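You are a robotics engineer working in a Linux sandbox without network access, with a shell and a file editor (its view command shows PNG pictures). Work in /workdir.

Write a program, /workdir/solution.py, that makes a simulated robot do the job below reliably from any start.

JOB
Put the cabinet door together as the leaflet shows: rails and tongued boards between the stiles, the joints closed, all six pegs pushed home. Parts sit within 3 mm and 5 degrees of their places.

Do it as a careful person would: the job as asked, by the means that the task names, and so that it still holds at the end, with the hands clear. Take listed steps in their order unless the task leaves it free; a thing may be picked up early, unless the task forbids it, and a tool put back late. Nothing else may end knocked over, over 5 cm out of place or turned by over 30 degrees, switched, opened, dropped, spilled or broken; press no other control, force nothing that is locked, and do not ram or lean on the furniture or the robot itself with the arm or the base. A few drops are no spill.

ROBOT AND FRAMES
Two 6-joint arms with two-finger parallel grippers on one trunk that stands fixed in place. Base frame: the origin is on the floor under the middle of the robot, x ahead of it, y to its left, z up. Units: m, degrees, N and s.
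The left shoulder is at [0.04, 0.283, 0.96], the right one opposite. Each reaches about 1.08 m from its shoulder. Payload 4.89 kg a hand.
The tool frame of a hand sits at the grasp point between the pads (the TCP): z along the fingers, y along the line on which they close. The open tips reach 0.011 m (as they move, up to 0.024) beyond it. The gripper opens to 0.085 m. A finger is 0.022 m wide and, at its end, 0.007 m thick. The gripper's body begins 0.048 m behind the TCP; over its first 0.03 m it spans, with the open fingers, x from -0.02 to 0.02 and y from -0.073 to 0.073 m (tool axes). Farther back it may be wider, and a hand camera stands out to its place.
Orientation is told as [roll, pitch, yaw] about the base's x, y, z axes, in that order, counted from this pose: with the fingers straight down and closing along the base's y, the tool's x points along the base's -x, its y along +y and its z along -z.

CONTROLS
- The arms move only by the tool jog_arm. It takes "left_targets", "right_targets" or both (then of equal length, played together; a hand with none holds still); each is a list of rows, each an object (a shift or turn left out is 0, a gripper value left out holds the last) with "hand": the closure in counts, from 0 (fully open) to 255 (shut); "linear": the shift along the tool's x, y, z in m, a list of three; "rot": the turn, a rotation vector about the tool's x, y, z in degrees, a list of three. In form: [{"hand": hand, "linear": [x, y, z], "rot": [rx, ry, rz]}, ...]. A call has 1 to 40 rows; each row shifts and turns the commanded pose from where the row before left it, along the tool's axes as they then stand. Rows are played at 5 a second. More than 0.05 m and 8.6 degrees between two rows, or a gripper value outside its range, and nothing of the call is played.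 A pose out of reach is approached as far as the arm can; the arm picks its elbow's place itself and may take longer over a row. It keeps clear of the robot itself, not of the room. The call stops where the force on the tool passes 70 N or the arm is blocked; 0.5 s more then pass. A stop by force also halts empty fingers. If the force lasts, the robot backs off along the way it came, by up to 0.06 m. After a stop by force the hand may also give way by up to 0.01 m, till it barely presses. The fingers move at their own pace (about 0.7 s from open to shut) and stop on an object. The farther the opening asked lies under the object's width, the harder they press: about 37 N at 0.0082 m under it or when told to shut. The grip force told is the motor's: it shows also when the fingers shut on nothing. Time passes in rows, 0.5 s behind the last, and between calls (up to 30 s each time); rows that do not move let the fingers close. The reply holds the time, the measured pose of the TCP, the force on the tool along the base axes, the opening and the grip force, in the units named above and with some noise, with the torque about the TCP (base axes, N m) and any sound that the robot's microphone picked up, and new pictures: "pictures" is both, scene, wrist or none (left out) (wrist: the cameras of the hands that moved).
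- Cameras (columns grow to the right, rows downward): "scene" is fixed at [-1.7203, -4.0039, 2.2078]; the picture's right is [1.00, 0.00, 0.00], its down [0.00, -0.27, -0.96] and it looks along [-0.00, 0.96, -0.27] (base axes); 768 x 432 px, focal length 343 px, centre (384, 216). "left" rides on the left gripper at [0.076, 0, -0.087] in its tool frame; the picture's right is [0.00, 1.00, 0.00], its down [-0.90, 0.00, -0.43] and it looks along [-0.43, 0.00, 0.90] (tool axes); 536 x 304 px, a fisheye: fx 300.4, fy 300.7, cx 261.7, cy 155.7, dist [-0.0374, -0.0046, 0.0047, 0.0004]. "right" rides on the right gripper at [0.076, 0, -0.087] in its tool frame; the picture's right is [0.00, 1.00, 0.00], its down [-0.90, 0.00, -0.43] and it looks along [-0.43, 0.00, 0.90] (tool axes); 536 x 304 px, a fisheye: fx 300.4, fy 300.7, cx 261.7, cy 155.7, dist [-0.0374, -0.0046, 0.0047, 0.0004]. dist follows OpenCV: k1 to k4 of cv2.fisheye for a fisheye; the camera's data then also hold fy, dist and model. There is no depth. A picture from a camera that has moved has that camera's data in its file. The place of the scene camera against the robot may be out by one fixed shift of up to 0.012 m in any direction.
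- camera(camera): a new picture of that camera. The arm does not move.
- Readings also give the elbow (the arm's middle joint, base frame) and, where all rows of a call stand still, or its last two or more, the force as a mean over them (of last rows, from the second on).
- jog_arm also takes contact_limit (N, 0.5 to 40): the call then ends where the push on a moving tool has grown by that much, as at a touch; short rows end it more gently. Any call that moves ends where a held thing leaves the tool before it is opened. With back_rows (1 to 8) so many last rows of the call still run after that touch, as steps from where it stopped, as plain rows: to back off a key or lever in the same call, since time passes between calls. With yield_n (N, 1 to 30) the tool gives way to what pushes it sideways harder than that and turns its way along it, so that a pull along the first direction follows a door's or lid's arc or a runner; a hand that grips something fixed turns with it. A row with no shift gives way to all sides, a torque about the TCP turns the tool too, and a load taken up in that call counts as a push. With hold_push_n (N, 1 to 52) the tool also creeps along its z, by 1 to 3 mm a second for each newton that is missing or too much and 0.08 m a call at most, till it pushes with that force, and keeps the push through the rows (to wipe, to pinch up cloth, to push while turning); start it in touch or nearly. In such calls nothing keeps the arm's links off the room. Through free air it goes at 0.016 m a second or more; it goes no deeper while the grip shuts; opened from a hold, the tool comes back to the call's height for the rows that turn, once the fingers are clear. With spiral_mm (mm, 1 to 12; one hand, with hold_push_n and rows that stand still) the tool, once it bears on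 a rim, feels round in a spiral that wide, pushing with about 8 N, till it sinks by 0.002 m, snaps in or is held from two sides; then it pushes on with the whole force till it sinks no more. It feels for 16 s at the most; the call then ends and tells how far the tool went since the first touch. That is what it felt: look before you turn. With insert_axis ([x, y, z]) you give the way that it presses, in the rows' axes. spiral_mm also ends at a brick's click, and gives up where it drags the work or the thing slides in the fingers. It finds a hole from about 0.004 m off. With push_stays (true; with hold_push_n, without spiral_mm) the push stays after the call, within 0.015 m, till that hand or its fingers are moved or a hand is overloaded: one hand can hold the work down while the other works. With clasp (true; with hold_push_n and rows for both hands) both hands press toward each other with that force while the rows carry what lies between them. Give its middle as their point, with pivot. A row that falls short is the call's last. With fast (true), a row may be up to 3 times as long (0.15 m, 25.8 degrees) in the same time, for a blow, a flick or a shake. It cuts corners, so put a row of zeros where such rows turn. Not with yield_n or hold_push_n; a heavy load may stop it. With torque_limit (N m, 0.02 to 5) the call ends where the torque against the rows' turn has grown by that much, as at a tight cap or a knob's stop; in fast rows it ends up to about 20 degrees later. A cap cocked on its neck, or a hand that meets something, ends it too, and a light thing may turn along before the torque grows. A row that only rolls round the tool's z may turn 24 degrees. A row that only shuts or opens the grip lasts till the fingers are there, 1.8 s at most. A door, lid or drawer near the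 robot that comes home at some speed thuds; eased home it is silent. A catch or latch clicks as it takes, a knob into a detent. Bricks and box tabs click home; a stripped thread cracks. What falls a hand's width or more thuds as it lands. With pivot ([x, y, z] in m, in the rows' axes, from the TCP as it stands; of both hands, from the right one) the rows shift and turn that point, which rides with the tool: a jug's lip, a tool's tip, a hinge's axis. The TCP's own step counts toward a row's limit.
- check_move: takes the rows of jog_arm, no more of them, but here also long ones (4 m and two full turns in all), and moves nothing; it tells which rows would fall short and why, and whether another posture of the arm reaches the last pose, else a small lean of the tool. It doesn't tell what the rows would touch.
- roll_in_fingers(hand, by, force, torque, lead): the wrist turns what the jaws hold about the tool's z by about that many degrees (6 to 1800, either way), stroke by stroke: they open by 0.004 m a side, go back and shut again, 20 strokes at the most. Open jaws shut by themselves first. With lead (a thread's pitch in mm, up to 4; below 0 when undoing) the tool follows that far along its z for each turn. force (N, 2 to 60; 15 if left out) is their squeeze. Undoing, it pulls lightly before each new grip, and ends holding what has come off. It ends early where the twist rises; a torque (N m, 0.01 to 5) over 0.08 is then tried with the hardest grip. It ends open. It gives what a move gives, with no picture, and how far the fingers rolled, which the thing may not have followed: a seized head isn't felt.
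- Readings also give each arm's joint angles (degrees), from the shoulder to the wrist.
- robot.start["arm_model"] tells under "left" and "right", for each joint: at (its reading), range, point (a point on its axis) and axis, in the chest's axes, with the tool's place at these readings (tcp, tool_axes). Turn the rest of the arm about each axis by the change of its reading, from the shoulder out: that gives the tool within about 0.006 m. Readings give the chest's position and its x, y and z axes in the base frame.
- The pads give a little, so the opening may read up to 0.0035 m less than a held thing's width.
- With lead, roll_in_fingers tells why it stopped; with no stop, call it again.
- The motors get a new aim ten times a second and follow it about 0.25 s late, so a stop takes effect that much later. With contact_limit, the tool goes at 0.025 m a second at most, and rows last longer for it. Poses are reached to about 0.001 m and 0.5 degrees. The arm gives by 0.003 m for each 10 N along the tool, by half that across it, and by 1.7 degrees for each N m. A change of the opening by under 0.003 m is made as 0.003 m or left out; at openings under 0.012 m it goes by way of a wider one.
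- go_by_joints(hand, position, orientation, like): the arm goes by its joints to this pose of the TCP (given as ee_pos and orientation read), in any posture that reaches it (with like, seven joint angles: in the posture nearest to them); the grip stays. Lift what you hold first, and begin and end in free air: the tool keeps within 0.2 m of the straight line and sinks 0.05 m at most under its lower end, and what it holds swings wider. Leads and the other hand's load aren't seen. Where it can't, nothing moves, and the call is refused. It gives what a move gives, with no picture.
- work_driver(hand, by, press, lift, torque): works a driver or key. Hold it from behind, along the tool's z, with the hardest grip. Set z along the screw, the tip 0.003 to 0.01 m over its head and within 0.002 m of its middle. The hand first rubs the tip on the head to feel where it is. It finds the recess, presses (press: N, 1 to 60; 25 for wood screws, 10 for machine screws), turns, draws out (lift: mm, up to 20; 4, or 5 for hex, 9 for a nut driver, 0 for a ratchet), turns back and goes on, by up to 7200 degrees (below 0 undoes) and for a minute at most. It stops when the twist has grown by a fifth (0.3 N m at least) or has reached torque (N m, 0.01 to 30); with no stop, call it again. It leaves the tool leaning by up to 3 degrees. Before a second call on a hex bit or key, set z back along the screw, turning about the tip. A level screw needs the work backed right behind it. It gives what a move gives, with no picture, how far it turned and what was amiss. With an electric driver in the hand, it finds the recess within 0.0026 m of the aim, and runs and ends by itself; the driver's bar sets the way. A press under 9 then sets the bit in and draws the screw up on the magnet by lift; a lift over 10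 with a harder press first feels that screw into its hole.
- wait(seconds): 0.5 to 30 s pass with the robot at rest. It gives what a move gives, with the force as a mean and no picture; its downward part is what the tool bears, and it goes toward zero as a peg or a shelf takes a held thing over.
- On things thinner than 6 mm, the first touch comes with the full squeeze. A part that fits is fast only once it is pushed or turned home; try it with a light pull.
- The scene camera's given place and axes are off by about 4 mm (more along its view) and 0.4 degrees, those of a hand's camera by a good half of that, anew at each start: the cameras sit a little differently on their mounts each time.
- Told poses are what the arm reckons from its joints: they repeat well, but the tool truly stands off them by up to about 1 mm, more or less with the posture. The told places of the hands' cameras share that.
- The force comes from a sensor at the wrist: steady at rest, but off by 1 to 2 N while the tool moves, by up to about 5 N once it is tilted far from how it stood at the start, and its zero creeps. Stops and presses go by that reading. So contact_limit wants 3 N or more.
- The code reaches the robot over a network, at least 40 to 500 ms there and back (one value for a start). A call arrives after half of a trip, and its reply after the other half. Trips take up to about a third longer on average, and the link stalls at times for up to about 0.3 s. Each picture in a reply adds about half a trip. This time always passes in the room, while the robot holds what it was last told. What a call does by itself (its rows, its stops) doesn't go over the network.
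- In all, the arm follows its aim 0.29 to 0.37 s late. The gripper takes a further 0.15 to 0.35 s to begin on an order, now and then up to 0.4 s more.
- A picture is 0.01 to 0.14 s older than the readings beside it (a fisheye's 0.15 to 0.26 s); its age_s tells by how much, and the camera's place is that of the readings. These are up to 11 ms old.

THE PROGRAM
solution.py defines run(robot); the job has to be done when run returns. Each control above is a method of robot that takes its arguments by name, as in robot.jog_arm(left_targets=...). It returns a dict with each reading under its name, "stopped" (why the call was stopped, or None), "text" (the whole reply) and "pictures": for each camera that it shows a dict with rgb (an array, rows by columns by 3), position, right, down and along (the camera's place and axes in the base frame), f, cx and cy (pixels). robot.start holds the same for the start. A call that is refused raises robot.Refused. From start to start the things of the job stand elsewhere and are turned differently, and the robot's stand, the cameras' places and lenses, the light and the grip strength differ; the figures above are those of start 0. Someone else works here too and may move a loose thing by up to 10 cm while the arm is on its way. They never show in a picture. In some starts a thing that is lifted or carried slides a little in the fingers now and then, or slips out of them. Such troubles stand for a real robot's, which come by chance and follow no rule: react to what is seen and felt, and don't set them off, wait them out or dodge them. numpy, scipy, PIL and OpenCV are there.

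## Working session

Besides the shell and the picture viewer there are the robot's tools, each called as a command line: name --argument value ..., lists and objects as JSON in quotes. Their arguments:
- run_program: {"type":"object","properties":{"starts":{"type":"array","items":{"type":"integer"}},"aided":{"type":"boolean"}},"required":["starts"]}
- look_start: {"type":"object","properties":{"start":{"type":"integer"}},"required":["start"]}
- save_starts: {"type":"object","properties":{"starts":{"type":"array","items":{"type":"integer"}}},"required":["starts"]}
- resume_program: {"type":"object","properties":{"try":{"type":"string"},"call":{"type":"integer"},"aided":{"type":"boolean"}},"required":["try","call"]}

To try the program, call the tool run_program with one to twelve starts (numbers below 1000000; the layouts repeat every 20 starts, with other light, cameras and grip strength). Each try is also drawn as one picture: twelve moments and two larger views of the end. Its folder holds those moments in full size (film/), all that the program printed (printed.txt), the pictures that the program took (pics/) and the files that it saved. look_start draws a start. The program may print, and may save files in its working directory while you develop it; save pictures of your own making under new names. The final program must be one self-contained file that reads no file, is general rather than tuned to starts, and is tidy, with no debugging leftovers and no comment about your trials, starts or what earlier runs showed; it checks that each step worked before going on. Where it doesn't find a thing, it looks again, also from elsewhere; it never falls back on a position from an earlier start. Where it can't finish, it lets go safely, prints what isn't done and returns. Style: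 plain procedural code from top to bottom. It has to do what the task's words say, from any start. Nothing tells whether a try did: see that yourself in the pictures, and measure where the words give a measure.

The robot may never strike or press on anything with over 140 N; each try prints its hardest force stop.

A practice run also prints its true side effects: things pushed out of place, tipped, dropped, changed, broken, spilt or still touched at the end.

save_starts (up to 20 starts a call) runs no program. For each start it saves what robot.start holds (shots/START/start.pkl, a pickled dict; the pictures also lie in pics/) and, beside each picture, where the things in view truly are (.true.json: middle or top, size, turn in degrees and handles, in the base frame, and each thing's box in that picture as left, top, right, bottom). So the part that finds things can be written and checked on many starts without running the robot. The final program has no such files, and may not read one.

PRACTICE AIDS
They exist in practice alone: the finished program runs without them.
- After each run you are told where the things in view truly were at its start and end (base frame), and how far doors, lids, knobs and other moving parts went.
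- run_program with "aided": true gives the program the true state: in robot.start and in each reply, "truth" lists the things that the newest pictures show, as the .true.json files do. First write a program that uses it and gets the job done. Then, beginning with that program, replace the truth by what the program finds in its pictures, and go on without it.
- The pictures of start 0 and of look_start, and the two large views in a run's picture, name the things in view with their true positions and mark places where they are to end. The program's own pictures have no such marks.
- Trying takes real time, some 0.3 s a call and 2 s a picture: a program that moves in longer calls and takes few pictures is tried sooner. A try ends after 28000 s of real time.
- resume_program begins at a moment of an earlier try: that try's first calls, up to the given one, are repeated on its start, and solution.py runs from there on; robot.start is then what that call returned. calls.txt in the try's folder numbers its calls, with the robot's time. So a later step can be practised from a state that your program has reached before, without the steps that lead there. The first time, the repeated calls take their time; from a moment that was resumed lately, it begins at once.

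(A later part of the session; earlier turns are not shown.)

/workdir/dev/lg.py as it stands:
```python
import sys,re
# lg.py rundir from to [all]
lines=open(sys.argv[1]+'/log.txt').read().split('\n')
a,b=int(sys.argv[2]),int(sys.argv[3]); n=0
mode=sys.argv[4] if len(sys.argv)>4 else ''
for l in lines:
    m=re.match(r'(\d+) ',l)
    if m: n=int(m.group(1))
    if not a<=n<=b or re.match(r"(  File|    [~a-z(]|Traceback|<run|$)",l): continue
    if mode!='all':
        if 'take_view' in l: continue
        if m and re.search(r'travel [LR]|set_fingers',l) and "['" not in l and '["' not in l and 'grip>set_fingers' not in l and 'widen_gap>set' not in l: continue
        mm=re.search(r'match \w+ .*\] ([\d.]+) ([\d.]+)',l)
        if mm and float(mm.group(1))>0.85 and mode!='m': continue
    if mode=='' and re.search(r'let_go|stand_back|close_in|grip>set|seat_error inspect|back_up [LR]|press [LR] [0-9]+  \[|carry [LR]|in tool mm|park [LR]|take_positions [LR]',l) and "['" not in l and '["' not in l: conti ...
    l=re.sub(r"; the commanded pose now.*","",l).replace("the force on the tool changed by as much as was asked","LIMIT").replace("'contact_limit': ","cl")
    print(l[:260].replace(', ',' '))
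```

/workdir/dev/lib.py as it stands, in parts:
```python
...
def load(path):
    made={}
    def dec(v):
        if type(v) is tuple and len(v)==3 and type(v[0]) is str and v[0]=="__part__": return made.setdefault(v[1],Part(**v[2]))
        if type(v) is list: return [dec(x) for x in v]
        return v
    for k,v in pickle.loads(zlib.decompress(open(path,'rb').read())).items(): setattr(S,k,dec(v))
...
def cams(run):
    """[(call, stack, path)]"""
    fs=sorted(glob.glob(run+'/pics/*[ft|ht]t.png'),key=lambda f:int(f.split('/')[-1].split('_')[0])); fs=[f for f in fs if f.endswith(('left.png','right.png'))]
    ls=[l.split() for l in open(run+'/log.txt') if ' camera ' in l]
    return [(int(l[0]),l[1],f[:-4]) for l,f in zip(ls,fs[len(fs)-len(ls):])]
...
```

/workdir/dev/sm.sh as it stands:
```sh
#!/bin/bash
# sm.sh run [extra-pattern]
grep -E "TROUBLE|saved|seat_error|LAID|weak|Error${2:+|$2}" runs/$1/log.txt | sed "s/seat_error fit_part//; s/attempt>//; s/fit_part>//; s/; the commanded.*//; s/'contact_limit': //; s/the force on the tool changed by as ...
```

resume_program --try "025_start1" --call 488 --aided true

```text
start 1: the program ran to its end; ended at 1605 s after 143 calls; force stops 0; side effects: none; picture: runs/027_start1/film.png
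truly, at the start (base frame, m): plain door stile middle [0.877, -0.043, 0.751], turned 119.0 degrees; knobbed door stile middle [0.685, -0.029, 0.764], turned -83.0 degrees; door rail middle [0.878, 0.207, 0.751], turned -103.0 degrees; door rail middle [0.929, 0.312, 0.751], turned -91.0 degrees; door rail middle [0.93, 0.392, 0.751], turned -83.0 degrees; tongued board middle [0.709, -0.27, 0.749], turned -91.0 degrees; tongued board middle [0.747, -0.396, 0.749], turned -69.0 degrees; tongued board middle [0.895, -0.263, 0.749], turned -96.0 degrees; tongued board middle [0.957, -0.389, 0.749], turned -61.0 degrees; door peg middle [0.701, 0.434, 0.768], turned -93.0 degrees; door peg middle [0.699, 0.396, 0.768], turned -93.0 degrees; door peg middle [0.697, 0.358, 0.768], turned -93.0 degrees; door peg middle [0.695, 0.32, 0.768], turned -93.0 degrees; door peg middle [0.693, 0.282, 0.768], turned -93.0 degrees; door peg middle [0.691, 0.244, 0.768], turned -93.0 degrees; peg block middle [0.696, 0.339, 0.75], turned -93.0 degrees
truly, at the end (base frame, m): plain door stile middle [0.656, -0.027, 0.751], turned 85.0 degrees; knobbed door stile middle [0.819, -0.041, 0.764], turned 85.0 degrees; door rail middle [0.75, 0.114, 0.751], turned -95.0 degrees; door rail middle [0.738, -0.034, 0.751], turned -95.0 degrees; door rail middle [0.725, -0.181, 0.751], turned -95.0 degrees; tongued board middle [0.733, -0.082, 0.749], turned -95.0 degrees; tongued board middle [0.746, 0.065, 0.749], turned -95.0 degrees; tongued board middle [0.728, -0.133, 0.749], turned -95.0 degrees; tongued board middle [0.741, 0.014, 0.749], turned -95.0 degrees; door peg middle [0.8, -0.187, 0.761], turned -137.0 degrees; door peg middle [0.814, -0.04, 0.761], turned -124.0 degrees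; door peg middle [0.826, 0.107, 0.761], turned -111.0 degrees; door peg middle [0.649, -0.174, 0.761], turned -130.0 degrees; door peg middle [0.662, -0.027, 0.761], turned -117.0 degrees; door peg middle [0.675, 0.12, 0.761], turned -106.0 degrees; peg block middle [0.696, 0.339, 0.75], turned -93.0 degrees
calls 631 real 422
```

```bash
cd /workdir && W=170 dev/sm.sh 027_start1 "tenons|>press [LR] [0-9]+ .*oF|slide|started|pressed" | head -40; python3 dev/lg.py runs/027_start1 535 566 all | cut -c1-330
```

```text
      knobbed stile 0 side 453.6 out 20.1 turn 95.04
     tenons 0.1/-0.0 0.1/0.2 -0.1/0.3 door [ 1.3  6.5 -5.3]
      knobbed stile 0 side -0.8 out 39.8 turn -0.04
514 t=1278 feed>slide R 9 {25} [0.8349 -0.073 0.765] [-0.5 -0.1 84.2] F [14.0 -0.1 -0.8] w 0.0439 g43 ('oF' [-9.2 2.3 2.9] 0.7636) 
526 t=1308 press R 5  [0.8508 -0.0381 0.7679] [-0.1 -8.4 -5.1] F [13.7 -1.6 -0.6] w 0.0166  ('oF' [-9.2 2.2 2.2] 0.7633) 
527 t=1310 press R 5  [0.839 -0.0401 0.7687] [0.0 -9.6 -5.5] F [47.3 -3.4 -1.7] w 0.0166  ('oF' [-40.3 5.4 8.2] 0.7634) 
     tenons 0.4/-0.0 0.6/-0.0 0.1/0.0 door [ 2.3  6.3 -5.3]
      knobbed stile 0 side 0.3 out 0.2 turn -0.08
== saved knobbed 533
     tenons -0.2/-0.0 0.0/-0.0 0.9/-0.0 door [ 2.2  6.2 -5.3]
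   started 0.01870000000000005
   pressed 0.019399999999999973
== saved peg 549
     tenons 0.3/-1.6 0.7/-0.0 0.0/0.0 door [ 1.8  6.7 -5.3]
   started 0.018100000000000116
   pressed 0.019399999999999973
== saved peg 565
     tenons 0.0/-0.0 -0.1/-0.8 0.1/0.0 door [ 8.5  7.  -4.3]
   started 0.019200000000000106
   pressed 0.019600000000000062
== saved peg 582
     tenons 0.5/3.0 0.1/-0.7 0.0/0.0 door [ 8.3  6.2 -4.3]
   started 0.019000000000000128
   pressed 0.01970000000000005
== saved peg 598
     tenons 0.2/-0.6 1.1/2.7 -0.2/2.7 door [ 8.6  6.9 -4.2]
   started 0.01870000000000005
   pressed 0.01959999999999995
== saved peg 614
     tenons 0.0/-0.0 -4.6/3.6 0.1/-0.6 door [ 8.1  7.1 -4.3]
   started 0.007686664873203353
   pressed 0.019399999999999973
== saved peg 631
535 t=1331 peg>take_peg>hover_over>travel L 10  [0.6926 0.2441 0.8717] [-0.1 -0.1 -15.6] F [0.5 1.0 -0.6] w 0.0853   
536 take_peg>hover_over>look_here>take_view camera left
     match update peg block [0.697 0.3388 86.8425] 0.95 0.94 (0.1 1.0 -0.2)
     match update plain stile [0.6572 -0.0218 -95.1708] 0.99 0.35 (-0.2 0.2 -0.2)
537 t=1334 peg>take_peg>close_in>set_fingers L 1  [0.6926 0.2441 0.8718] [-0.1 -0.1 -15.6] F [0.6 1.0 -0.6] w 0.0209   
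538 t=1338 peg>take_peg>close_in L 16 {cl7} [0.6927 0.2438 0.7971] [-0.1 -0.1 -15.6] F [0.7 1.3 0.0] w 0.0209   
539 t=1340 peg>take_peg>set_fingers L 1  [0.6926 0.2438 0.7972] [-0.1 -0.1 -15.6] F [0.8 1.2 0.0] w 0.0097 g44  
540 t=1342 peg>take_peg L 6  [0.6922 0.2438 0.8164] [-0.1 0.0 -15.6] F [0.9 0.8 -0.2] w 0.0097 g44  
541 t=1345 peg>start_peg L 6  [0.6767 0.1251 0.8382] [0.0 -0.1 -25.6] F [0.9 1.4 -0.6] w 0.0097 g44  
542 peg>start_peg>locate_hole>take_view camera left
     match relocate plain stile [0.6574 -0.0217 -95.0409] 0.96 0.34 (-0.4 0.4 -0.0)
     tenons -0.2/-0.0 0.0/-0.0 0.9/-0.0 door [ 2.2  6.2 -5.3]
543 t=1348 peg>start_peg L 5  [0.6767 0.1252 0.8117] [0.0 -0.1 -25.6] F [0.5 1.2 -0.3] w 0.0097 g44  
544 t=1354 peg>start_peg L 3 {'hold_push_n': 15 'spiral_mm': 4 'insert_axis': [0.0 0.0 1.0]} [0.6774 0.1245 0.7901] [-0.1 0.0 -25.6] F [1.2 0.9 1.1] w 0.0097 g44  ['the left tool went since the first touch: [-0.0001 -0.0004 -0.0136]' 'stopped in r
545 t=1355 peg>start_peg>let_go>set_fingers L 1  [0.6774 0.1245 0.79] [-0.1 0.0 -25.6] F [0.6 0.8 0.2] w 0.0212   
546 t=1357 peg>start_peg>let_go L 4  [0.6775 0.1245 0.8653] [-0.1 0.0 -25.6] F [1.1 0.9 -0.6] w 0.0212   
   started 0.01870000000000005
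547 t=1359 peg>press_peg>travel L 5  [0.6762 0.1257 0.8147] [-0.1 0.0 -25.6] F [0.7 0.6 -0.3] w 0.0 g32  
548 t=1362 peg>press_peg L 10  [0.6771 0.1252 0.8024] [0.0 -0.3 -25.6] F [-5.8 3.9 31.5] w 0.0 g34  
549 t=1364 peg>press_peg L 5  [0.6762 0.1252 0.8342] [-0.1 0.0 -25.6] F [1.0 0.7 -0.7] w 0.0 g31  
   pressed 0.019399999999999973
== saved peg 549
550 t=1367 peg>take_peg>hover_over>travel L 8  [0.6938 0.2819 0.8728] [-0.1 -0.2 -12.4] F [0.8 0.7 -0.6] w 0.0853   
551 take_peg>hover_over>look_here>take_view camera left
     match update peg block [0.6967 0.3387 86.8419] 0.89 0.93 (0.2 0.7 -0.2)
552 t=1370 peg>take_peg>close_in>set_fingers L 1  [0.6938 0.2819 0.8728] [-0.1 -0.2 -12.4] F [0.6 0.8 -0.6] w 0.0209   
553 t=1374 peg>take_peg>close_in L 16 {cl7} [0.6938 0.2818 0.7976] [-0.2 0.3 -12.4] F [0.7 0.6 -0.1] w 0.0209   
554 t=1376 peg>take_peg>set_fingers L 1  [0.6937 0.2818 0.7976] [-0.2 0.3 -12.4] F [1.0 0.9 0.1] w 0.0097 g44  
555 t=1378 peg>take_peg L 6  [0.6934 0.2815 0.8167] [-0.2 0.3 -12.4] F [0.9 0.8 -0.7] w 0.0097 g44  
556 t=1382 peg>start_peg L 12  [0.6635 -0.0223 0.8395] [-0.4 0.2 -36.4] F [0.6 1.3 -0.6] w 0.0097 g44  
557 peg>start_peg>locate_hole>take_view camera left
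     match relocate plain stile [0.6579 -0.0213 -95.0227] 0.99 0.57 (-0.8 0.8 -0.0)
     tenons 0.3/-1.6 0.7/-0.0 0.0/0.0 door [ 1.8  6.7 -5.3]
558 t=1385 peg>start_peg L 5  [0.6637 -0.022 0.812] [-0.1 -0.2 -36.4] F [0.4 0.9 0.1] w 0.0097 g44  
559 t=1390 peg>start_peg L 3 {'hold_push_n': 15 'spiral_mm': 4 'insert_axis': [0.0 0.0 1.0]} [0.6633 -0.0223 0.7907] [-0.3 -0.1 -36.3] F [1.3 0.7 0.9] w 0.0097 g44  ['the left tool went since the first touch: [-0.0002 -0.0002 -0.0158]' 'stopped in
560 t=1391 peg>start_peg>let_go>set_fingers L 1  [0.6633 -0.0223 0.7906] [-0.3 0.0 -36.3] F [0.8 0.9 -0.4] w 0.0212   
561 t=1393 peg>start_peg>let_go L 4  [0.663 -0.022 0.8647] [-0.3 -0.1 -36.3] F [1.0 1.1 -0.5] w 0.0212   
   started 0.018100000000000116
562 t=1397 peg>press_peg>travel>park L 14  [0.481 0.3717 0.9997] [0.3 0.1 0.2] F [1.2 0.7 -0.5] w 0.085   
563 t=1401 peg>press_peg>travel R 14  [0.6633 -0.0217 0.8146] [0.1 0.3 33.6] F [-1.1 -0.7 -1.2] w 0.0 g36  
564 t=1404 peg>press_peg R 10  [0.6639 -0.0216 0.8024] [-0.2 -0.1 33.6] F [-8.4 -5.6 34.8] w 0.0 g34  
565 t=1406 peg>press_peg R 5  [0.663 -0.0214 0.8336] [0.0 0.1 33.6] F [-1.2 -0.9 -1.4] w 0.0 g35  
   pressed 0.019399999999999973
== saved peg 565
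566 t=1410 take_peg>hover_over>travel>park R 13  [0.4795 -0.368 0.9996] [0.0 0.3 0.3] F [-0.7 -0.2 -1.3] w 0.0853   
```

View /workdir/runs/027_start1/film.png

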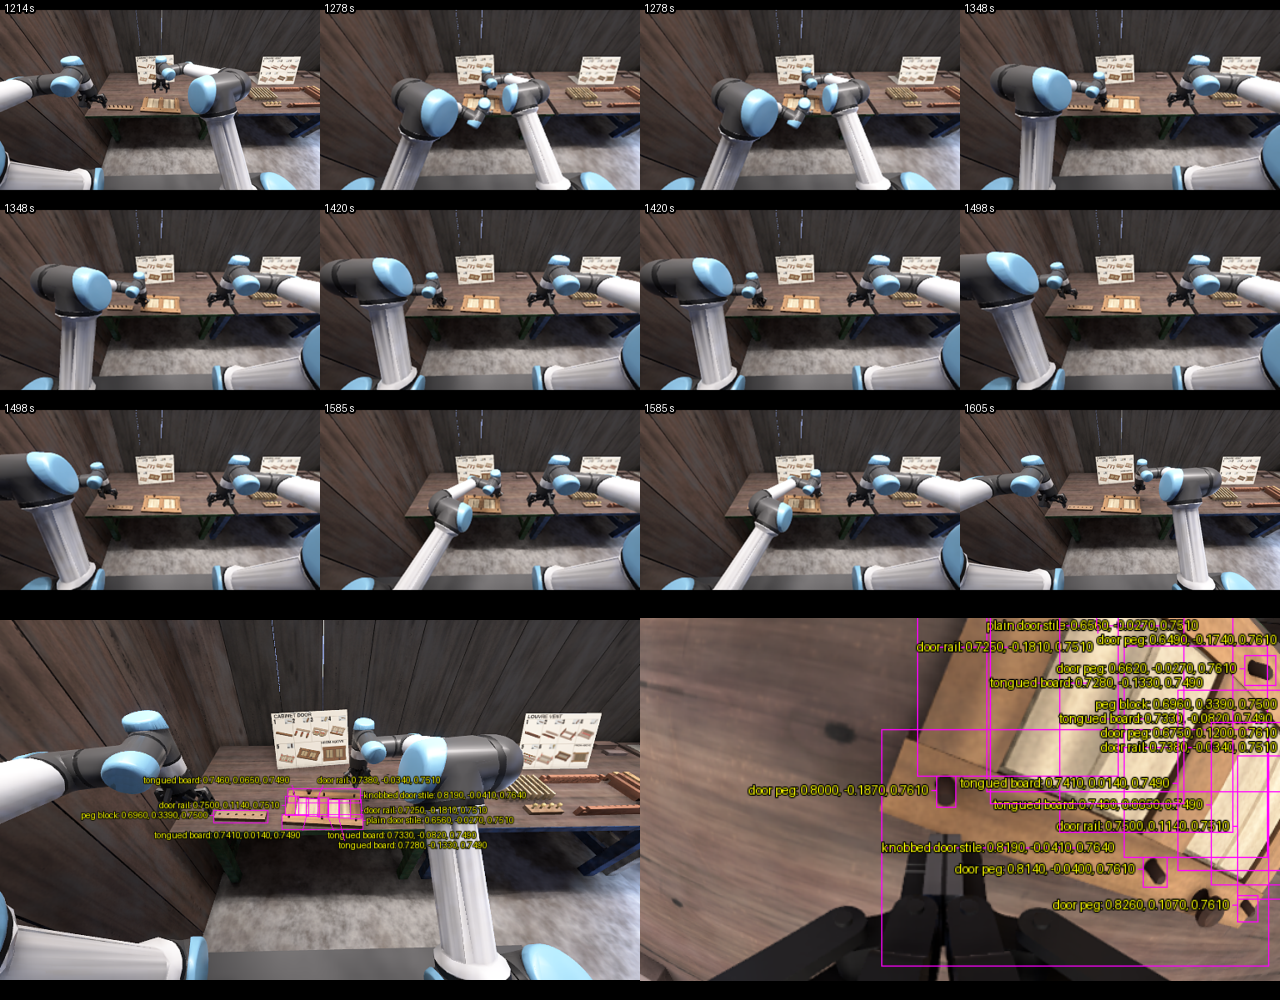

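```bash
cd /workdir && python3 dev/lg.py runs/027_start1 567 582 m | cut -c1-400 | grep -v "tenons\|let_go"; python3 dev/lg.py runs/027_start1 615 631 m | cut -c1-400| grep -v "tenons\|let_go"; sed -n '/^ *544 /p;/^ *625 /p' runs/027_start1/calls.txt | cut -c1-400
```

```text
     match update peg block [0.6966 0.339 86.8689] 0.84 0.94 (-0.1 0.6 -0.1)
570 t=1420 peg>take_peg>close_in L 15 {cl7} [0.6959 0.319 0.7968] [-0.2 0.1 -9.0] F [0.9 1.0 0.0] w 0.0212   
572 t=1424 peg>take_peg L 6  [0.6963 0.319 0.8159] [-0.2 0.1 -9.0] F [0.6 1.0 -0.8] w 0.0097 g44  
573 t=1429 peg>start_peg L 17  [0.6507 -0.1696 0.8373] [-0.2 0.0 -45.1] F [0.7 1.2 -0.2] w 0.0097 g44  
     match relocate plain stile [0.6582 -0.028 -94.0506] 0.99 0.28 (-1.1 1.2 -0.1)
575 t=1432 peg>start_peg L 5  [0.6542 -0.1766 0.8122] [-0.1 0.0 -45.0] F [0.5 0.7 0.0] w 0.0097 g44  
576 t=1437 peg>start_peg L 3 {'hold_push_n': 15 'spiral_mm': 4 'insert_axis': [0.0 0.0 1.0]} [0.6538 -0.1775 0.7896] [0.0 0.0 -45.0] F [1.1 0.7 2.0] w 0.0097 g44  ['the left tool went since the first touch: [-0.0002 -0.0002 -0.015]' 'stopped in ro
   started 0.019200000000000106
579 t=1445 peg>press_peg>travel>park L 17  [0.4802 0.372 1.0002] [0.0 0.2 0.1] F [0.9 0.8 -0.3] w 0.085   
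581 t=1451 peg>press_peg R 10  [0.6529 -0.1755 0.8022] [0.0 0.0 22.2] F [-10.8 -3.2 35.9] w 0.0 g34  
582 t=1453 peg>press_peg R 5  [0.6532 -0.1757 0.8323] [0.1 0.1 22.2] F [-0.9 -0.7 -1.4] w 0.0 g32  
   pressed 0.019600000000000062
== saved peg 582
615 t=1546 take_peg>hover_over>travel>park R 15  [0.4794 -0.3671 1.0004] [0.2 0.3 0.2] F [-0.6 -0.2 -1.2] w 0.0853   
     match update peg block [0.6963 0.3392 86.8033] 0.98 0.98 (-0.2 0.3 -0.2)
619 t=1556 peg>take_peg>close_in L 15 {cl7} [0.6971 0.4342 0.7967] [-0.3 -14.8 1.1] F [1.2 0.8 0.9] w 0.0209   
621 t=1560 peg>take_peg L 6  [0.6979 0.4342 0.8169] [-0.2 -14.8 1.1] F [1.0 0.4 0.0] w 0.0097 g44  
622 t=1564 peg>start_peg L 18  [0.8034 -0.1837 0.8396] [-0.1 -14.8 -39.0] F [0.9 1.4 -0.7] w 0.0097 g44  
     match relocate plain stile [0.6583 -0.0276 -94.0889] 0.96 0.31 (-1.5 1.2 -0.1)
624 t=1567 peg>start_peg L 5  [0.801 -0.1835 0.8123] [0.0 -14.8 -39.0] F [0.8 1.1 -0.1] w 0.0097 g44  
625 t=1585 peg>start_peg L 3 {'hold_push_n': 15 'spiral_mm': 4 'insert_axis': [0.2588190451024767 9.812420282648408e-18 0.9659258262890801]} [0.7966 -0.1835 0.8005] [-0.5 -15.7 -38.7] F [0.9 -6.3 6.9] w 0.0097 g44  ['the left tool went since the firs
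   started 0.007686664873203353
628 t=1595 peg>press_peg>travel>park L 19  [0.48 0.3719 1.0036] [0.8 0.3 0.3] F [0.6 0.4 -0.6] w 0.0853   
630 t=1602 peg>press_peg R 14  [0.806 -0.1865 0.8024] [-0.1 0.0 17.2] F [-6.8 -4.7 30.2] w 0.0 g35  
631 t=1605 peg>press_peg R 6  [0.8045 -0.1852 0.8438] [0.2 0.1 17.2] F [-1.0 -0.5 -1.1] w 0.0 g26  
   pressed 0.019399999999999973
== saved peg 631
544 1353.5 s jog_arm
625 1585.3 s jog_arm
```

```bash
cd /workdir && grep -h "^544 \|^625 " runs/027_start1/log.txt | cut -c150-600; python3 - <<'E'
exec(open('/workdir/dev/lib.py').read())
load('runs/027_start1/state_0631_peg.bin')
cs=[c for c in cams('runs/027_start1') if c[0]>533 and 'locate_hole' in c[1]]
print([c[0] for c in cs])
ims=[cv2.imread(c[2]+'.png')[::-1,::-1] for c in cs]
cv2.imwrite('/tmp/o.png',np.vstack([np.hstack(ims[i:i+2]) for i in (0,2,4)]))
E
```

```text
0.9, 1.1] w 0.0097 g44  ['the left tool went since the first touch: [-0.0001, -0.0004, -0.0136]', 'stopped in row 3 (left hand): it sank and bears again, or is held from two sides; the commanded pose is now the measured one']
966, -0.1835, 0.8005] [-0.5, -15.7, -38.7] F [0.9, -6.3, 6.9] w 0.0097 g44  ['the left tool went since the first touch: [-0.005, 0.0004, -0.0053]']
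[542, 557, 574, 591, 606, 623]
```

View /tmp/o.png

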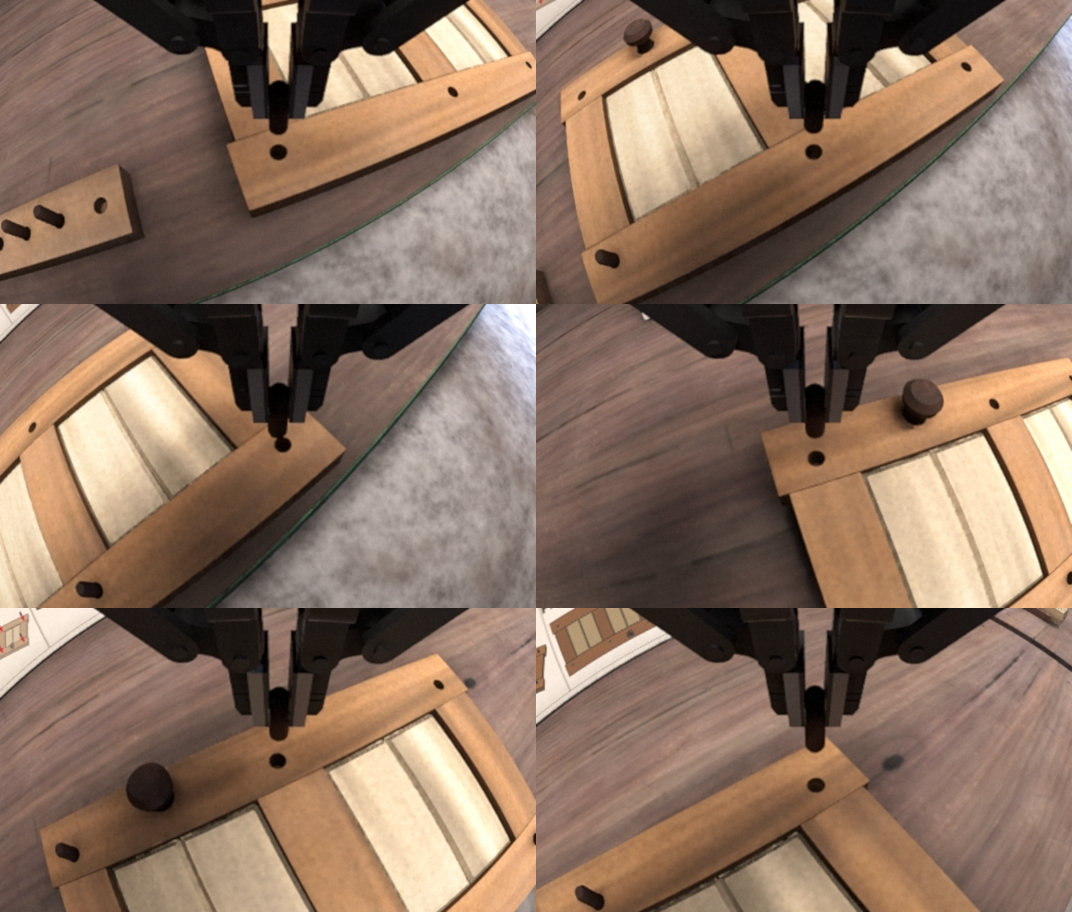

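```bash
cd /workdir && wc -l src/*.py && cat src/00_head.py src/10_arm.py
```

```text
  215 src/00_head.py
  202 src/10_arm.py
  211 src/20_vision.py
   95 src/30_route.py
  194 src/40_find.py
  257 src/50_handle.py
  329 src/60_fit.py
  104 src/70_pegs.py
   50 src/90_run.py
 1657 total
"""Assembles the cabinet door: stile, three rails, four boards, knobbed stile, six pegs.

The hand cameras find the parts by fitting their known outlines to the pictures. The door
is built flat at the bench's near edge: one hand backs it up while the other presses.

A part's pose is (x, y, yaw) on the bench, followed by (lift, pitch, roll) if it has fallen on
to other parts. Its own x runs along its length, and the groove of a stile faces its own +y.
A pose of a tool is a 4 x 4 frame. Units: m, radians and N.
"""
import functools
import itertools
from dataclasses import dataclass
from types import SimpleNamespace

import cv2
import numpy as np
from scipy.ndimage import gaussian_filter1d, map_coordinates
from scipy.spatial.transform import Rotation

UP = np.array([0.0, 0.0, 1.0])
DEGREE = np.pi / 180
HANDS = ("left", "right")
SIDE = {"left": 1, "right": -1}
OTHER = {"left": "right", "right": "left"}

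# Length, width and height of the parts, and their details.
SIZE = {
    "plain stile": (0.352, 0.044, 0.022),
    "knobbed stile": (0.352, 0.044, 0.022),
    "peg block": (0.228, 0.048, 0.020),
    "rail": (0.180, 0.044, 0.022),
    "board": (0.136, 0.051, 0.0155),
}
COUNT = {"plain stile": 1, "knobbed stile": 1, "peg block": 1, "rail": 3, "board": 4}
JOINTS = (-0.148, 0.0, 0.148)
HOLE_Y, HOLE_RADIUS = 0.006, 0.0053
KNOB = (0.074, -0.003, 0.045)
SHOULDER, TENON_HOLE, TENON_WIDTH, TENON_TOP, TENON_TIP = 0.060, 0.076, 0.030, 0.0155, 0.0135
SLOTS = (-0.095, -0.057, -0.019, 0.019, 0.057, 0.095)
PEG_LENGTH, PEG_WIDTH, PEG_TOP_IN_BLOCK = 0.036, 0.010, 0.046

# What the program knows at the moment; filled in by run().
S = SimpleNamespace()


class Trouble(Exception):
    """A step did not work out."""


@dataclass(eq=False)
class Part:
    """A loose part, or the plain stile with all that has been joined to it."""
    kind: str
    pose: np.ndarray
    boxes: list
    points: np.ndarray
    normals: np.ndarray
    lost: bool = False


# ---------------------------------------------------------------- geometry

def wrap(angle, period=2 * np.pi):
    return (angle + period / 2) % period - period / 2


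def heading(angle):
    return np.stack([np.cos(angle), np.sin(angle), 0 * angle], -1)


def bearing(vector):
    return np.arctan2(vector[..., 1], vector[..., 0])


def turn(angle):
    c, s = np.cos(angle), np.sin(angle)
    return np.array([[c, -s, 0], [s, c, 0], [0, 0, 1.0]])


def placement(pose):
    """The origin and the axes of a part in this pose."""
    if len(pose) == 3:
        return np.array([pose[0], pose[1], S.bench]), turn(pose[2])
    x, y, yaw, lift, pitch, roll = pose
    return np.array([x, y, S.bench + lift]), Rotation.from_euler("xyz", [roll, pitch, yaw]).as_matrix()


def to_world(pose, points):
    """Points of a part in the base frame."""
    origin, axes = placement(pose)
    return np.asarray(points, float) @ axes.T + origin


def to_local(pose, points):
    origin, axes = placement(pose)
    return (np.asarray(points, float) - origin) @ axes


def compose(pose, offset):
    x, y, _ = to_world(pose, [offset[0], offset[1], 0])
    return np.array([x, y, pose[2] + offset[2]])


def relative(pose, other):
    x, y, _ = to_local(pose, [other[0], other[1], 0])
    return np.array([x, y, wrap(other[2] - pose[2])])


def centre_of(part):
    return to_world(part.pose[:3], [0, 0, 0])


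def propped(part):
    return len(part.pose) > 3


def box_corners(box):
    return np.array(list(itertools.product(*zip(*box))))


def box_points(box, spacing):
    ticks = [np.linspace(low, high, int(np.ceil((high - low) / spacing)) + 1) for low, high in zip(*box)]
    return np.stack(np.meshgrid(*ticks), -1).reshape(-1, 3)


def corners_of(part):
    return to_world(part.pose, np.concatenate([box_corners(box) for box in part.boxes]))


def covered(parts, points):
    """Which points lie, seen from above, on one of these parts."""
    inside = np.zeros(np.shape(points)[:-1], bool)
    for part in parts:
        local = to_local(part.pose, points)[..., :2]
        for low, high in part.boxes:
            inside |= ((local > low[:2]) & (local < high[:2])).all(-1)
    return inside


# ---------------------------------------------------------------- parts

def post(x, y, radius, height):
    return (x - radius, y - radius, 0), (x + radius, y + radius, height)


def boxes_of(kind):
    """The solid of a part as boxes (low corner, high corner) in its own frame."""
    length, width, height = SIZE[kind]
    if kind in ("rail", "board"):
        end = TENON_WIDTH if kind == "rail" else width
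        return [((-SHOULDER, -width / 2, 0), (SHOULDER, width / 2, height)),
                ((-length / 2, -end / 2, 0), (length / 2, end / 2, TENON_TIP))]
    boxes = [((-length / 2, -width / 2, 0), (length / 2, width / 2, height))]
    if kind == "knobbed stile":
        boxes.append(post(KNOB[0], KNOB[1], 0.014, 0.048))
    if kind == "peg block":
        boxes += [post(x, 0, 0.006, PEG_TOP_IN_BLOCK) for x in SLOTS]
    return boxes


def holes_of(kind):
    if kind.endswith("stile"):
        return np.array([(x, HOLE_Y, SIZE[kind][2]) for x in JOINTS])
    if kind == "rail":
        return np.array([(x, 0, TENON_TOP) for x in (-TENON_HOLE, TENON_HOLE)])
    return np.zeros((0, 3))


def outline_of(kind):
    """Points on the top edges of a part, and at each the direction from light to dark."""
    length, width, height = SIZE[kind]
    x, y, t = length / 2, width / 2, TENON_WIDTH / 2
    if kind == "rail":
        lines = [((SHOULDER, y), (-SHOULDER, y), height), ((x, -t), (x, t), TENON_TIP),
                 ((x, t), (SHOULDER, t), TENON_TOP), ((SHOULDER, -t), (x, -t), TENON_TOP),
                 ((SHOULDER, t), (SHOULDER, y), height), ((SHOULDER, -y), (SHOULDER, -t), height)]
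    elif kind == "board":
        lines = [((SHOULDER, y), (-SHOULDER, y), height), ((x, -y), (x, y), TENON_TIP)]
    else:
        lines = [((x, y), (-x, y), height), ((x, -y), (x, y), height)]
    points, normals = [], []
    for (a, b, z), sign in itertools.product(lines, (1, -1)):
        a, b = sign * np.array(a), sign * np.array(b)
        span = np.linalg.norm(b - a)
        along = (b - a) / span
        for s in np.linspace(0.0025, span - 0.0025, max(2, int(span / (0.004 if span > 0.06 else 0.002)))):
            points.append([*(a + along * s), z])
            normals.append([along[1], -along[0], 0])
    for hole, angle in itertools.product(holes_of(kind), np.arange(16) * np.pi / 8):
        points.append(hole + HOLE_RADIUS * heading(angle))
        normals.append(-heading(angle))
    return np.array(points), np.array(normals)


def new_part(kind, pose):
    return Part(kind, np.array(pose, float), boxes_of(kind), *outline_of(kind))


def parts_of(kind):
    return [part for part in S.parts if part.kind == kind]


def parts_but(*others):
    return [part for part in S.parts if part not in others]


def known_parts(without=None):
    return [part for part in S.parts if not part.lost and part is not without]


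def touches(parts, points, normals):
    """Which points of an outline lie on or right beside one of these parts."""
    return covered(parts, points) | covered(parts, points + 0.0045 * normals)


# ---------------------------------------------------------------- arms

FINGERS_DOWN = np.diag([-1.0, 1.0, -1.0])
ARM_BASE = {hand: np.array([0.06, 0.42 * SIDE[hand], 0.96]) for hand in HANDS}
CAMERA = np.array([0.076, 0, -0.087])
OPEN, SHUT = 0.0853, 0.0
OPENINGS = (0, 0.0089, 0.0111, 0.0181, 0.032, 0.045, 0.0522, 0.0583, 0.0684, 0.0724, 0.0853)
CLOSURES = (255, 230, 220, 200, 160, 120, 100, 80, 50, 40, 0)
FINGER_HALF = 0.011
LANDING_ERROR = np.diag([0.0003] * 3 + [0.15 * DEGREE] * 3) ** 2


def finger_reach(width):
    """How far the finger tips stand beyond the TCP at an opening."""
    return np.interp(width, [0.018, 0.032, 0.044, 0.052, 0.068, 0.085], [0.024, 0.0233, 0.0219, 0.0206, 0.0168, 0.011])


def finger_boxes(width):
    """The fingers and their links as boxes in the tool frame."""
    tip, half, boxes = finger_reach(width), width / 2, []
    for low, high in (((-FINGER_HALF, half, tip - 0.015), (FINGER_HALF, half + 0.008, tip)),
                      ((-FINGER_HALF, half, tip - 0.038), (FINGER_HALF, half + 0.015, tip - 0.015)),
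                      ((-0.018, half - 0.006, tip - 0.06), (0.018, half + 0.031, tip - 0.038)),
                      ((-0.02, half - 0.006, -0.078), (0.02, half + 0.032, tip - 0.052))):
        boxes += [(low, high), ((low[0], -high[1], low[2]), (high[0], -low[1], high[2]))]
    return boxes


@functools.lru_cache
def hand_points(width):
    """Points all over the fingers, the gripper's body and the camera."""
    body = [((-0.02, -0.036, -0.078), (0.02, 0.036, -0.046)), ((-0.045, -0.065, -0.24), (0.045, 0.065, -0.078)),
            ((0.04, -0.025, -0.125), (0.098, 0.025, -0.074))]
    return np.concatenate([box_points(box, 0.012) for box in finger_boxes(width)] + [box_points(box, 0.024) for box in body])


def make_frame(position, axes):
    frame = np.eye(4)
    frame[:3, :3], frame[:3, 3] = axes, position
    return frame


def part_frame(pose):
    return make_frame(*placement(pose))


def tool_frame(position, yaw, ahead=0.0, aside=0.0):
    """A pose of the tool whose fingers lean away from its camera (ahead) and to its left (aside)."""
    return make_frame(position, turn(yaw) @ Rotation.from_rotvec([aside, -ahead, 0]).as_matrix() @ FINGERS_DOWN)


def leaning_frame(yaw, lean, toward):
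    """A pose of the tool at the origin whose fingers lean toward a bearing."""
    return tool_frame(np.zeros(3), yaw, lean * np.cos(toward - yaw), lean * np.sin(toward - yaw))


def shifted(frames, shift):
    frames = np.array(frames)
    frames[..., :3, 3] += shift
    return frames


def transform(frames, points):
    return points @ np.swapaxes(frames[..., :3, :3], -1, -2) + frames[..., None, :3, 3]


def posture(hand, frames):
    """The arm's bearing, its stretch, the height of its first wrist joint and the roll of its last."""
    wrist = frames[..., :3, 3] - 0.242 * frames[..., :3, 2] - ARM_BASE[hand]
    swing = bearing(wrist) + SIDE[hand] * np.arcsin(0.134 / np.maximum(np.linalg.norm(wrist[..., :2], axis=-1), 0.134))
    link = np.cross(frames[..., :3, 2], heading(swing + np.pi / 2))
    link /= np.linalg.norm(link, axis=-1, keepdims=True)
    wrist = wrist - 0.1 * link
    stretch = np.hypot(np.sum(wrist * heading(swing), -1), wrist[..., 2])
    roll = np.arctan2(np.sum(link * frames[..., :3, 1], -1), -np.sum(link * frames[..., :3, 0], -1))
    return swing, stretch, wrist[..., 2] + ARM_BASE[hand][2], roll


def slack(hand, frames):
    """How far the arm stays from its limits at these poses; below 0 is out of reach."""
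    _, stretch, height, roll = posture(hand, frames)
    return np.min([0.808 - stretch, stretch - 0.22, height - S.bench - 0.115, 0.2 * (165 * DEGREE - np.abs(roll))], axis=0)


def arm_balls(hand, frame):
    """Balls (x, y, z, radius) that fill an arm whose tool is at this pose."""
    swing, stretch, height, _ = posture(hand, frame)
    base, inward, (x, _, z, tcp) = ARM_BASE[hand], -SIDE[hand] * heading(swing + np.pi / 2), frame[:3].T
    rise = np.arcsin(np.clip((height - base[2]) / stretch, -1, 1))
    bend = np.arccos(np.clip((0.425 ** 2 + stretch ** 2 - 0.392 ** 2) / (2 * 0.425 * stretch), -1, 1))
    wrist, elbow = (base + length * (np.cos(angle) * heading(swing) + np.sin(angle) * UP)
                    for length, angle in ((stretch, rise), (0.425, rise + bend)))
    links = [(base + 0.138 * inward, elbow + 0.138 * inward, 0.088), (elbow + 0.138 * inward, elbow, 0.07),
             (elbow, wrist, 0.06), (wrist, wrist + 0.134 * inward, 0.055), (wrist + 0.134 * inward, tcp - 0.242 * z, 0.06),
             (tcp - 0.242 * z, tcp - 0.05 * z, 0.058), (tcp - 0.1 * z, tcp - 0.1 * z + 0.076 * x, 0.028)]
    return np.concatenate([np.linspace([*a, radius], [*b, radius], 10) for a, b, radius in links])


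def arm_gap(hand, frames, other_frames):
    """The least room between the two arms, each at any of its poses."""
    a, b = (np.concatenate([arm_balls(h, frame) for frame in poses]) for h, poses in ((hand, frames), (OTHER[hand], other_frames)))
    return (np.linalg.norm(a[:, None, :3] - b[:, :3], axis=-1) - a[:, None, 3] - b[:, 3]).min()


def tool_numbers(hand, frame):
    """Position, yaw and leans as tool_frame takes them, with the yaw counted as the wrist turns."""
    x, y, z = frame[:3, 2]
    level = np.hypot(x, y) + 1e-12
    lean = np.array([x, y, 0]) / level * np.arctan2(level, -z)
    yaw = bearing(-Rotation.from_rotvec(np.cross(lean, -UP)).apply(frame[:3, 0]))
    swing, _, _, roll = posture(hand, frame)
    return np.array([*frame[:3, 3], swing - roll + wrap(yaw - swing + roll), *(lean @ turn(yaw))[:2]])


def line(hand, start, end, step=0.04):
    """Poses in even steps from after start up to end."""
    a, b = tool_numbers(hand, start), tool_numbers(hand, end)
    count = max(np.linalg.norm((b - a)[:3]) / step, np.linalg.norm((b - a)[3:]) / (7 * DEGREE), 1)
    return [tool_frame(numbers[:3], *numbers[3:]) for numbers in np.linspace(a, b, int(np.ceil(count)) + 1)[1:]]


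def tool_pose(hand):
    axes = Rotation.from_euler("xyz", S.reading[hand + "_orientation"], degrees=True).as_matrix() @ FINGERS_DOWN
    return make_frame(S.reading[hand + "_ee_pos"], axes)


def tool_force(hand):
    return np.array(S.reading[hand + "_contact_force"])


def opening(hand):
    return S.reading[hand + "_gripper_width"]


def miss(hand):
    """How far the tool stands from its aim: a shift and a turn."""
    aim, pose = S.aim[hand], tool_pose(hand)
    return np.concatenate([pose[:3, 3] - aim[:3, 3], Rotation.from_matrix(pose[:3, :3] @ aim[:3, :3].T).as_rotvec()])


def reset_aim(hand):
    S.aim[hand] = tool_pose(hand)
    S.doubt[hand] = 20 * LANDING_ERROR, S.aim[hand][:3, 3]


def refine_aim(hand):
    """Rows count from the commanded pose. Averaging the landings in free air tells where that really is."""
    (doubt, place), aim = S.doubt[hand], S.aim[hand]
    lever = np.eye(6)
    lever[:3, 3:] = np.cross(aim[:3, 3] - place, np.eye(3))
    doubt = lever @ doubt @ lever.T + 0.02 * LANDING_ERROR
    gain = doubt @ np.linalg.inv(doubt + LANDING_ERROR)
    change = gain @ miss(hand)
    S.aim[hand] = make_frame(aim[:3, 3] + change[:3], Rotation.from_rotvec(change[3:]).as_matrix() @ aim[:3, :3])
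    S.doubt[hand] = doubt - gain @ doubt, aim[:3, 3]


def move(hand, frames, width=None, **options):
    """Plays the poses as rows, and tells whether the tool got to the last one without a stop."""
    closure = {} if width is None else {"hand": int(round(np.interp(width, OPENINGS, CLOSURES)))}
    for first in range(0, len(frames), 40):
        rows, aim = [], S.aim[hand]
        for frame in frames[first:first + 40]:
            step, aim = np.linalg.inv(aim) @ frame, frame
            rot = Rotation.from_matrix(step[:3, :3]).as_rotvec(degrees=True)
            rows.append({"linear": step[:3, 3].round(7).tolist(), "rot": rot.round(5).tolist(), **closure})
        S.reading = S.robot.jog_arm(**{hand + "_targets": rows}, **options)
        drift = 0.004 + 0.02 * np.linalg.norm((aim - S.aim[hand])[:3, 3])
        S.aim[hand], S.scene = aim, aim[:3, 3] * [1, 1, 0] + S.bench * UP
        if S.reading["stopped"]:
            for each in HANDS:
                reset_aim(each)
            harmless = "left the tool" in S.reading["stopped"] and not S.held[hand]
            return harmless and resume(hand, frames[first:], width, **options)
        give, off = np.linalg.norm(tool_force(hand)), miss(hand)
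        if np.linalg.norm(off[:3]) > drift + 0.0004 * give or np.linalg.norm(off[3:]) > (2.5 + 0.15 * give) * DEGREE:
            reset_aim(hand)
            return False
    return True


def resume(hand, frames, width, **options):
    """Goes on with a move that ended only because empty fingers came off something they had been touching."""
    nearest = np.argmin([np.linalg.norm((frame - S.aim[hand])[:3]) for frame in frames])
    return move(hand, line(hand, S.aim[hand], frames[nearest]) + list(frames[nearest + 1:]), width, **options)


def go(hand, target, step=0.04, width=None, **options):
    """A straight move."""
    return move(hand, line(hand, S.aim[hand], target, step), width, **options)


def set_fingers(hand, width):
    move(hand, [S.aim[hand]], width)


def touch_down(hand, frame):
    """Lowers the tool gently on to what it should meet near this pose, and tells whether it met it."""
    return not move(hand, line(hand, S.aim[hand], shifted(frame, 0.008 * UP), 0.005)
                    + line(hand, shifted(frame, 0.008 * UP), shifted(frame, -0.009 * UP), 0.0012), contact_limit=4)
```

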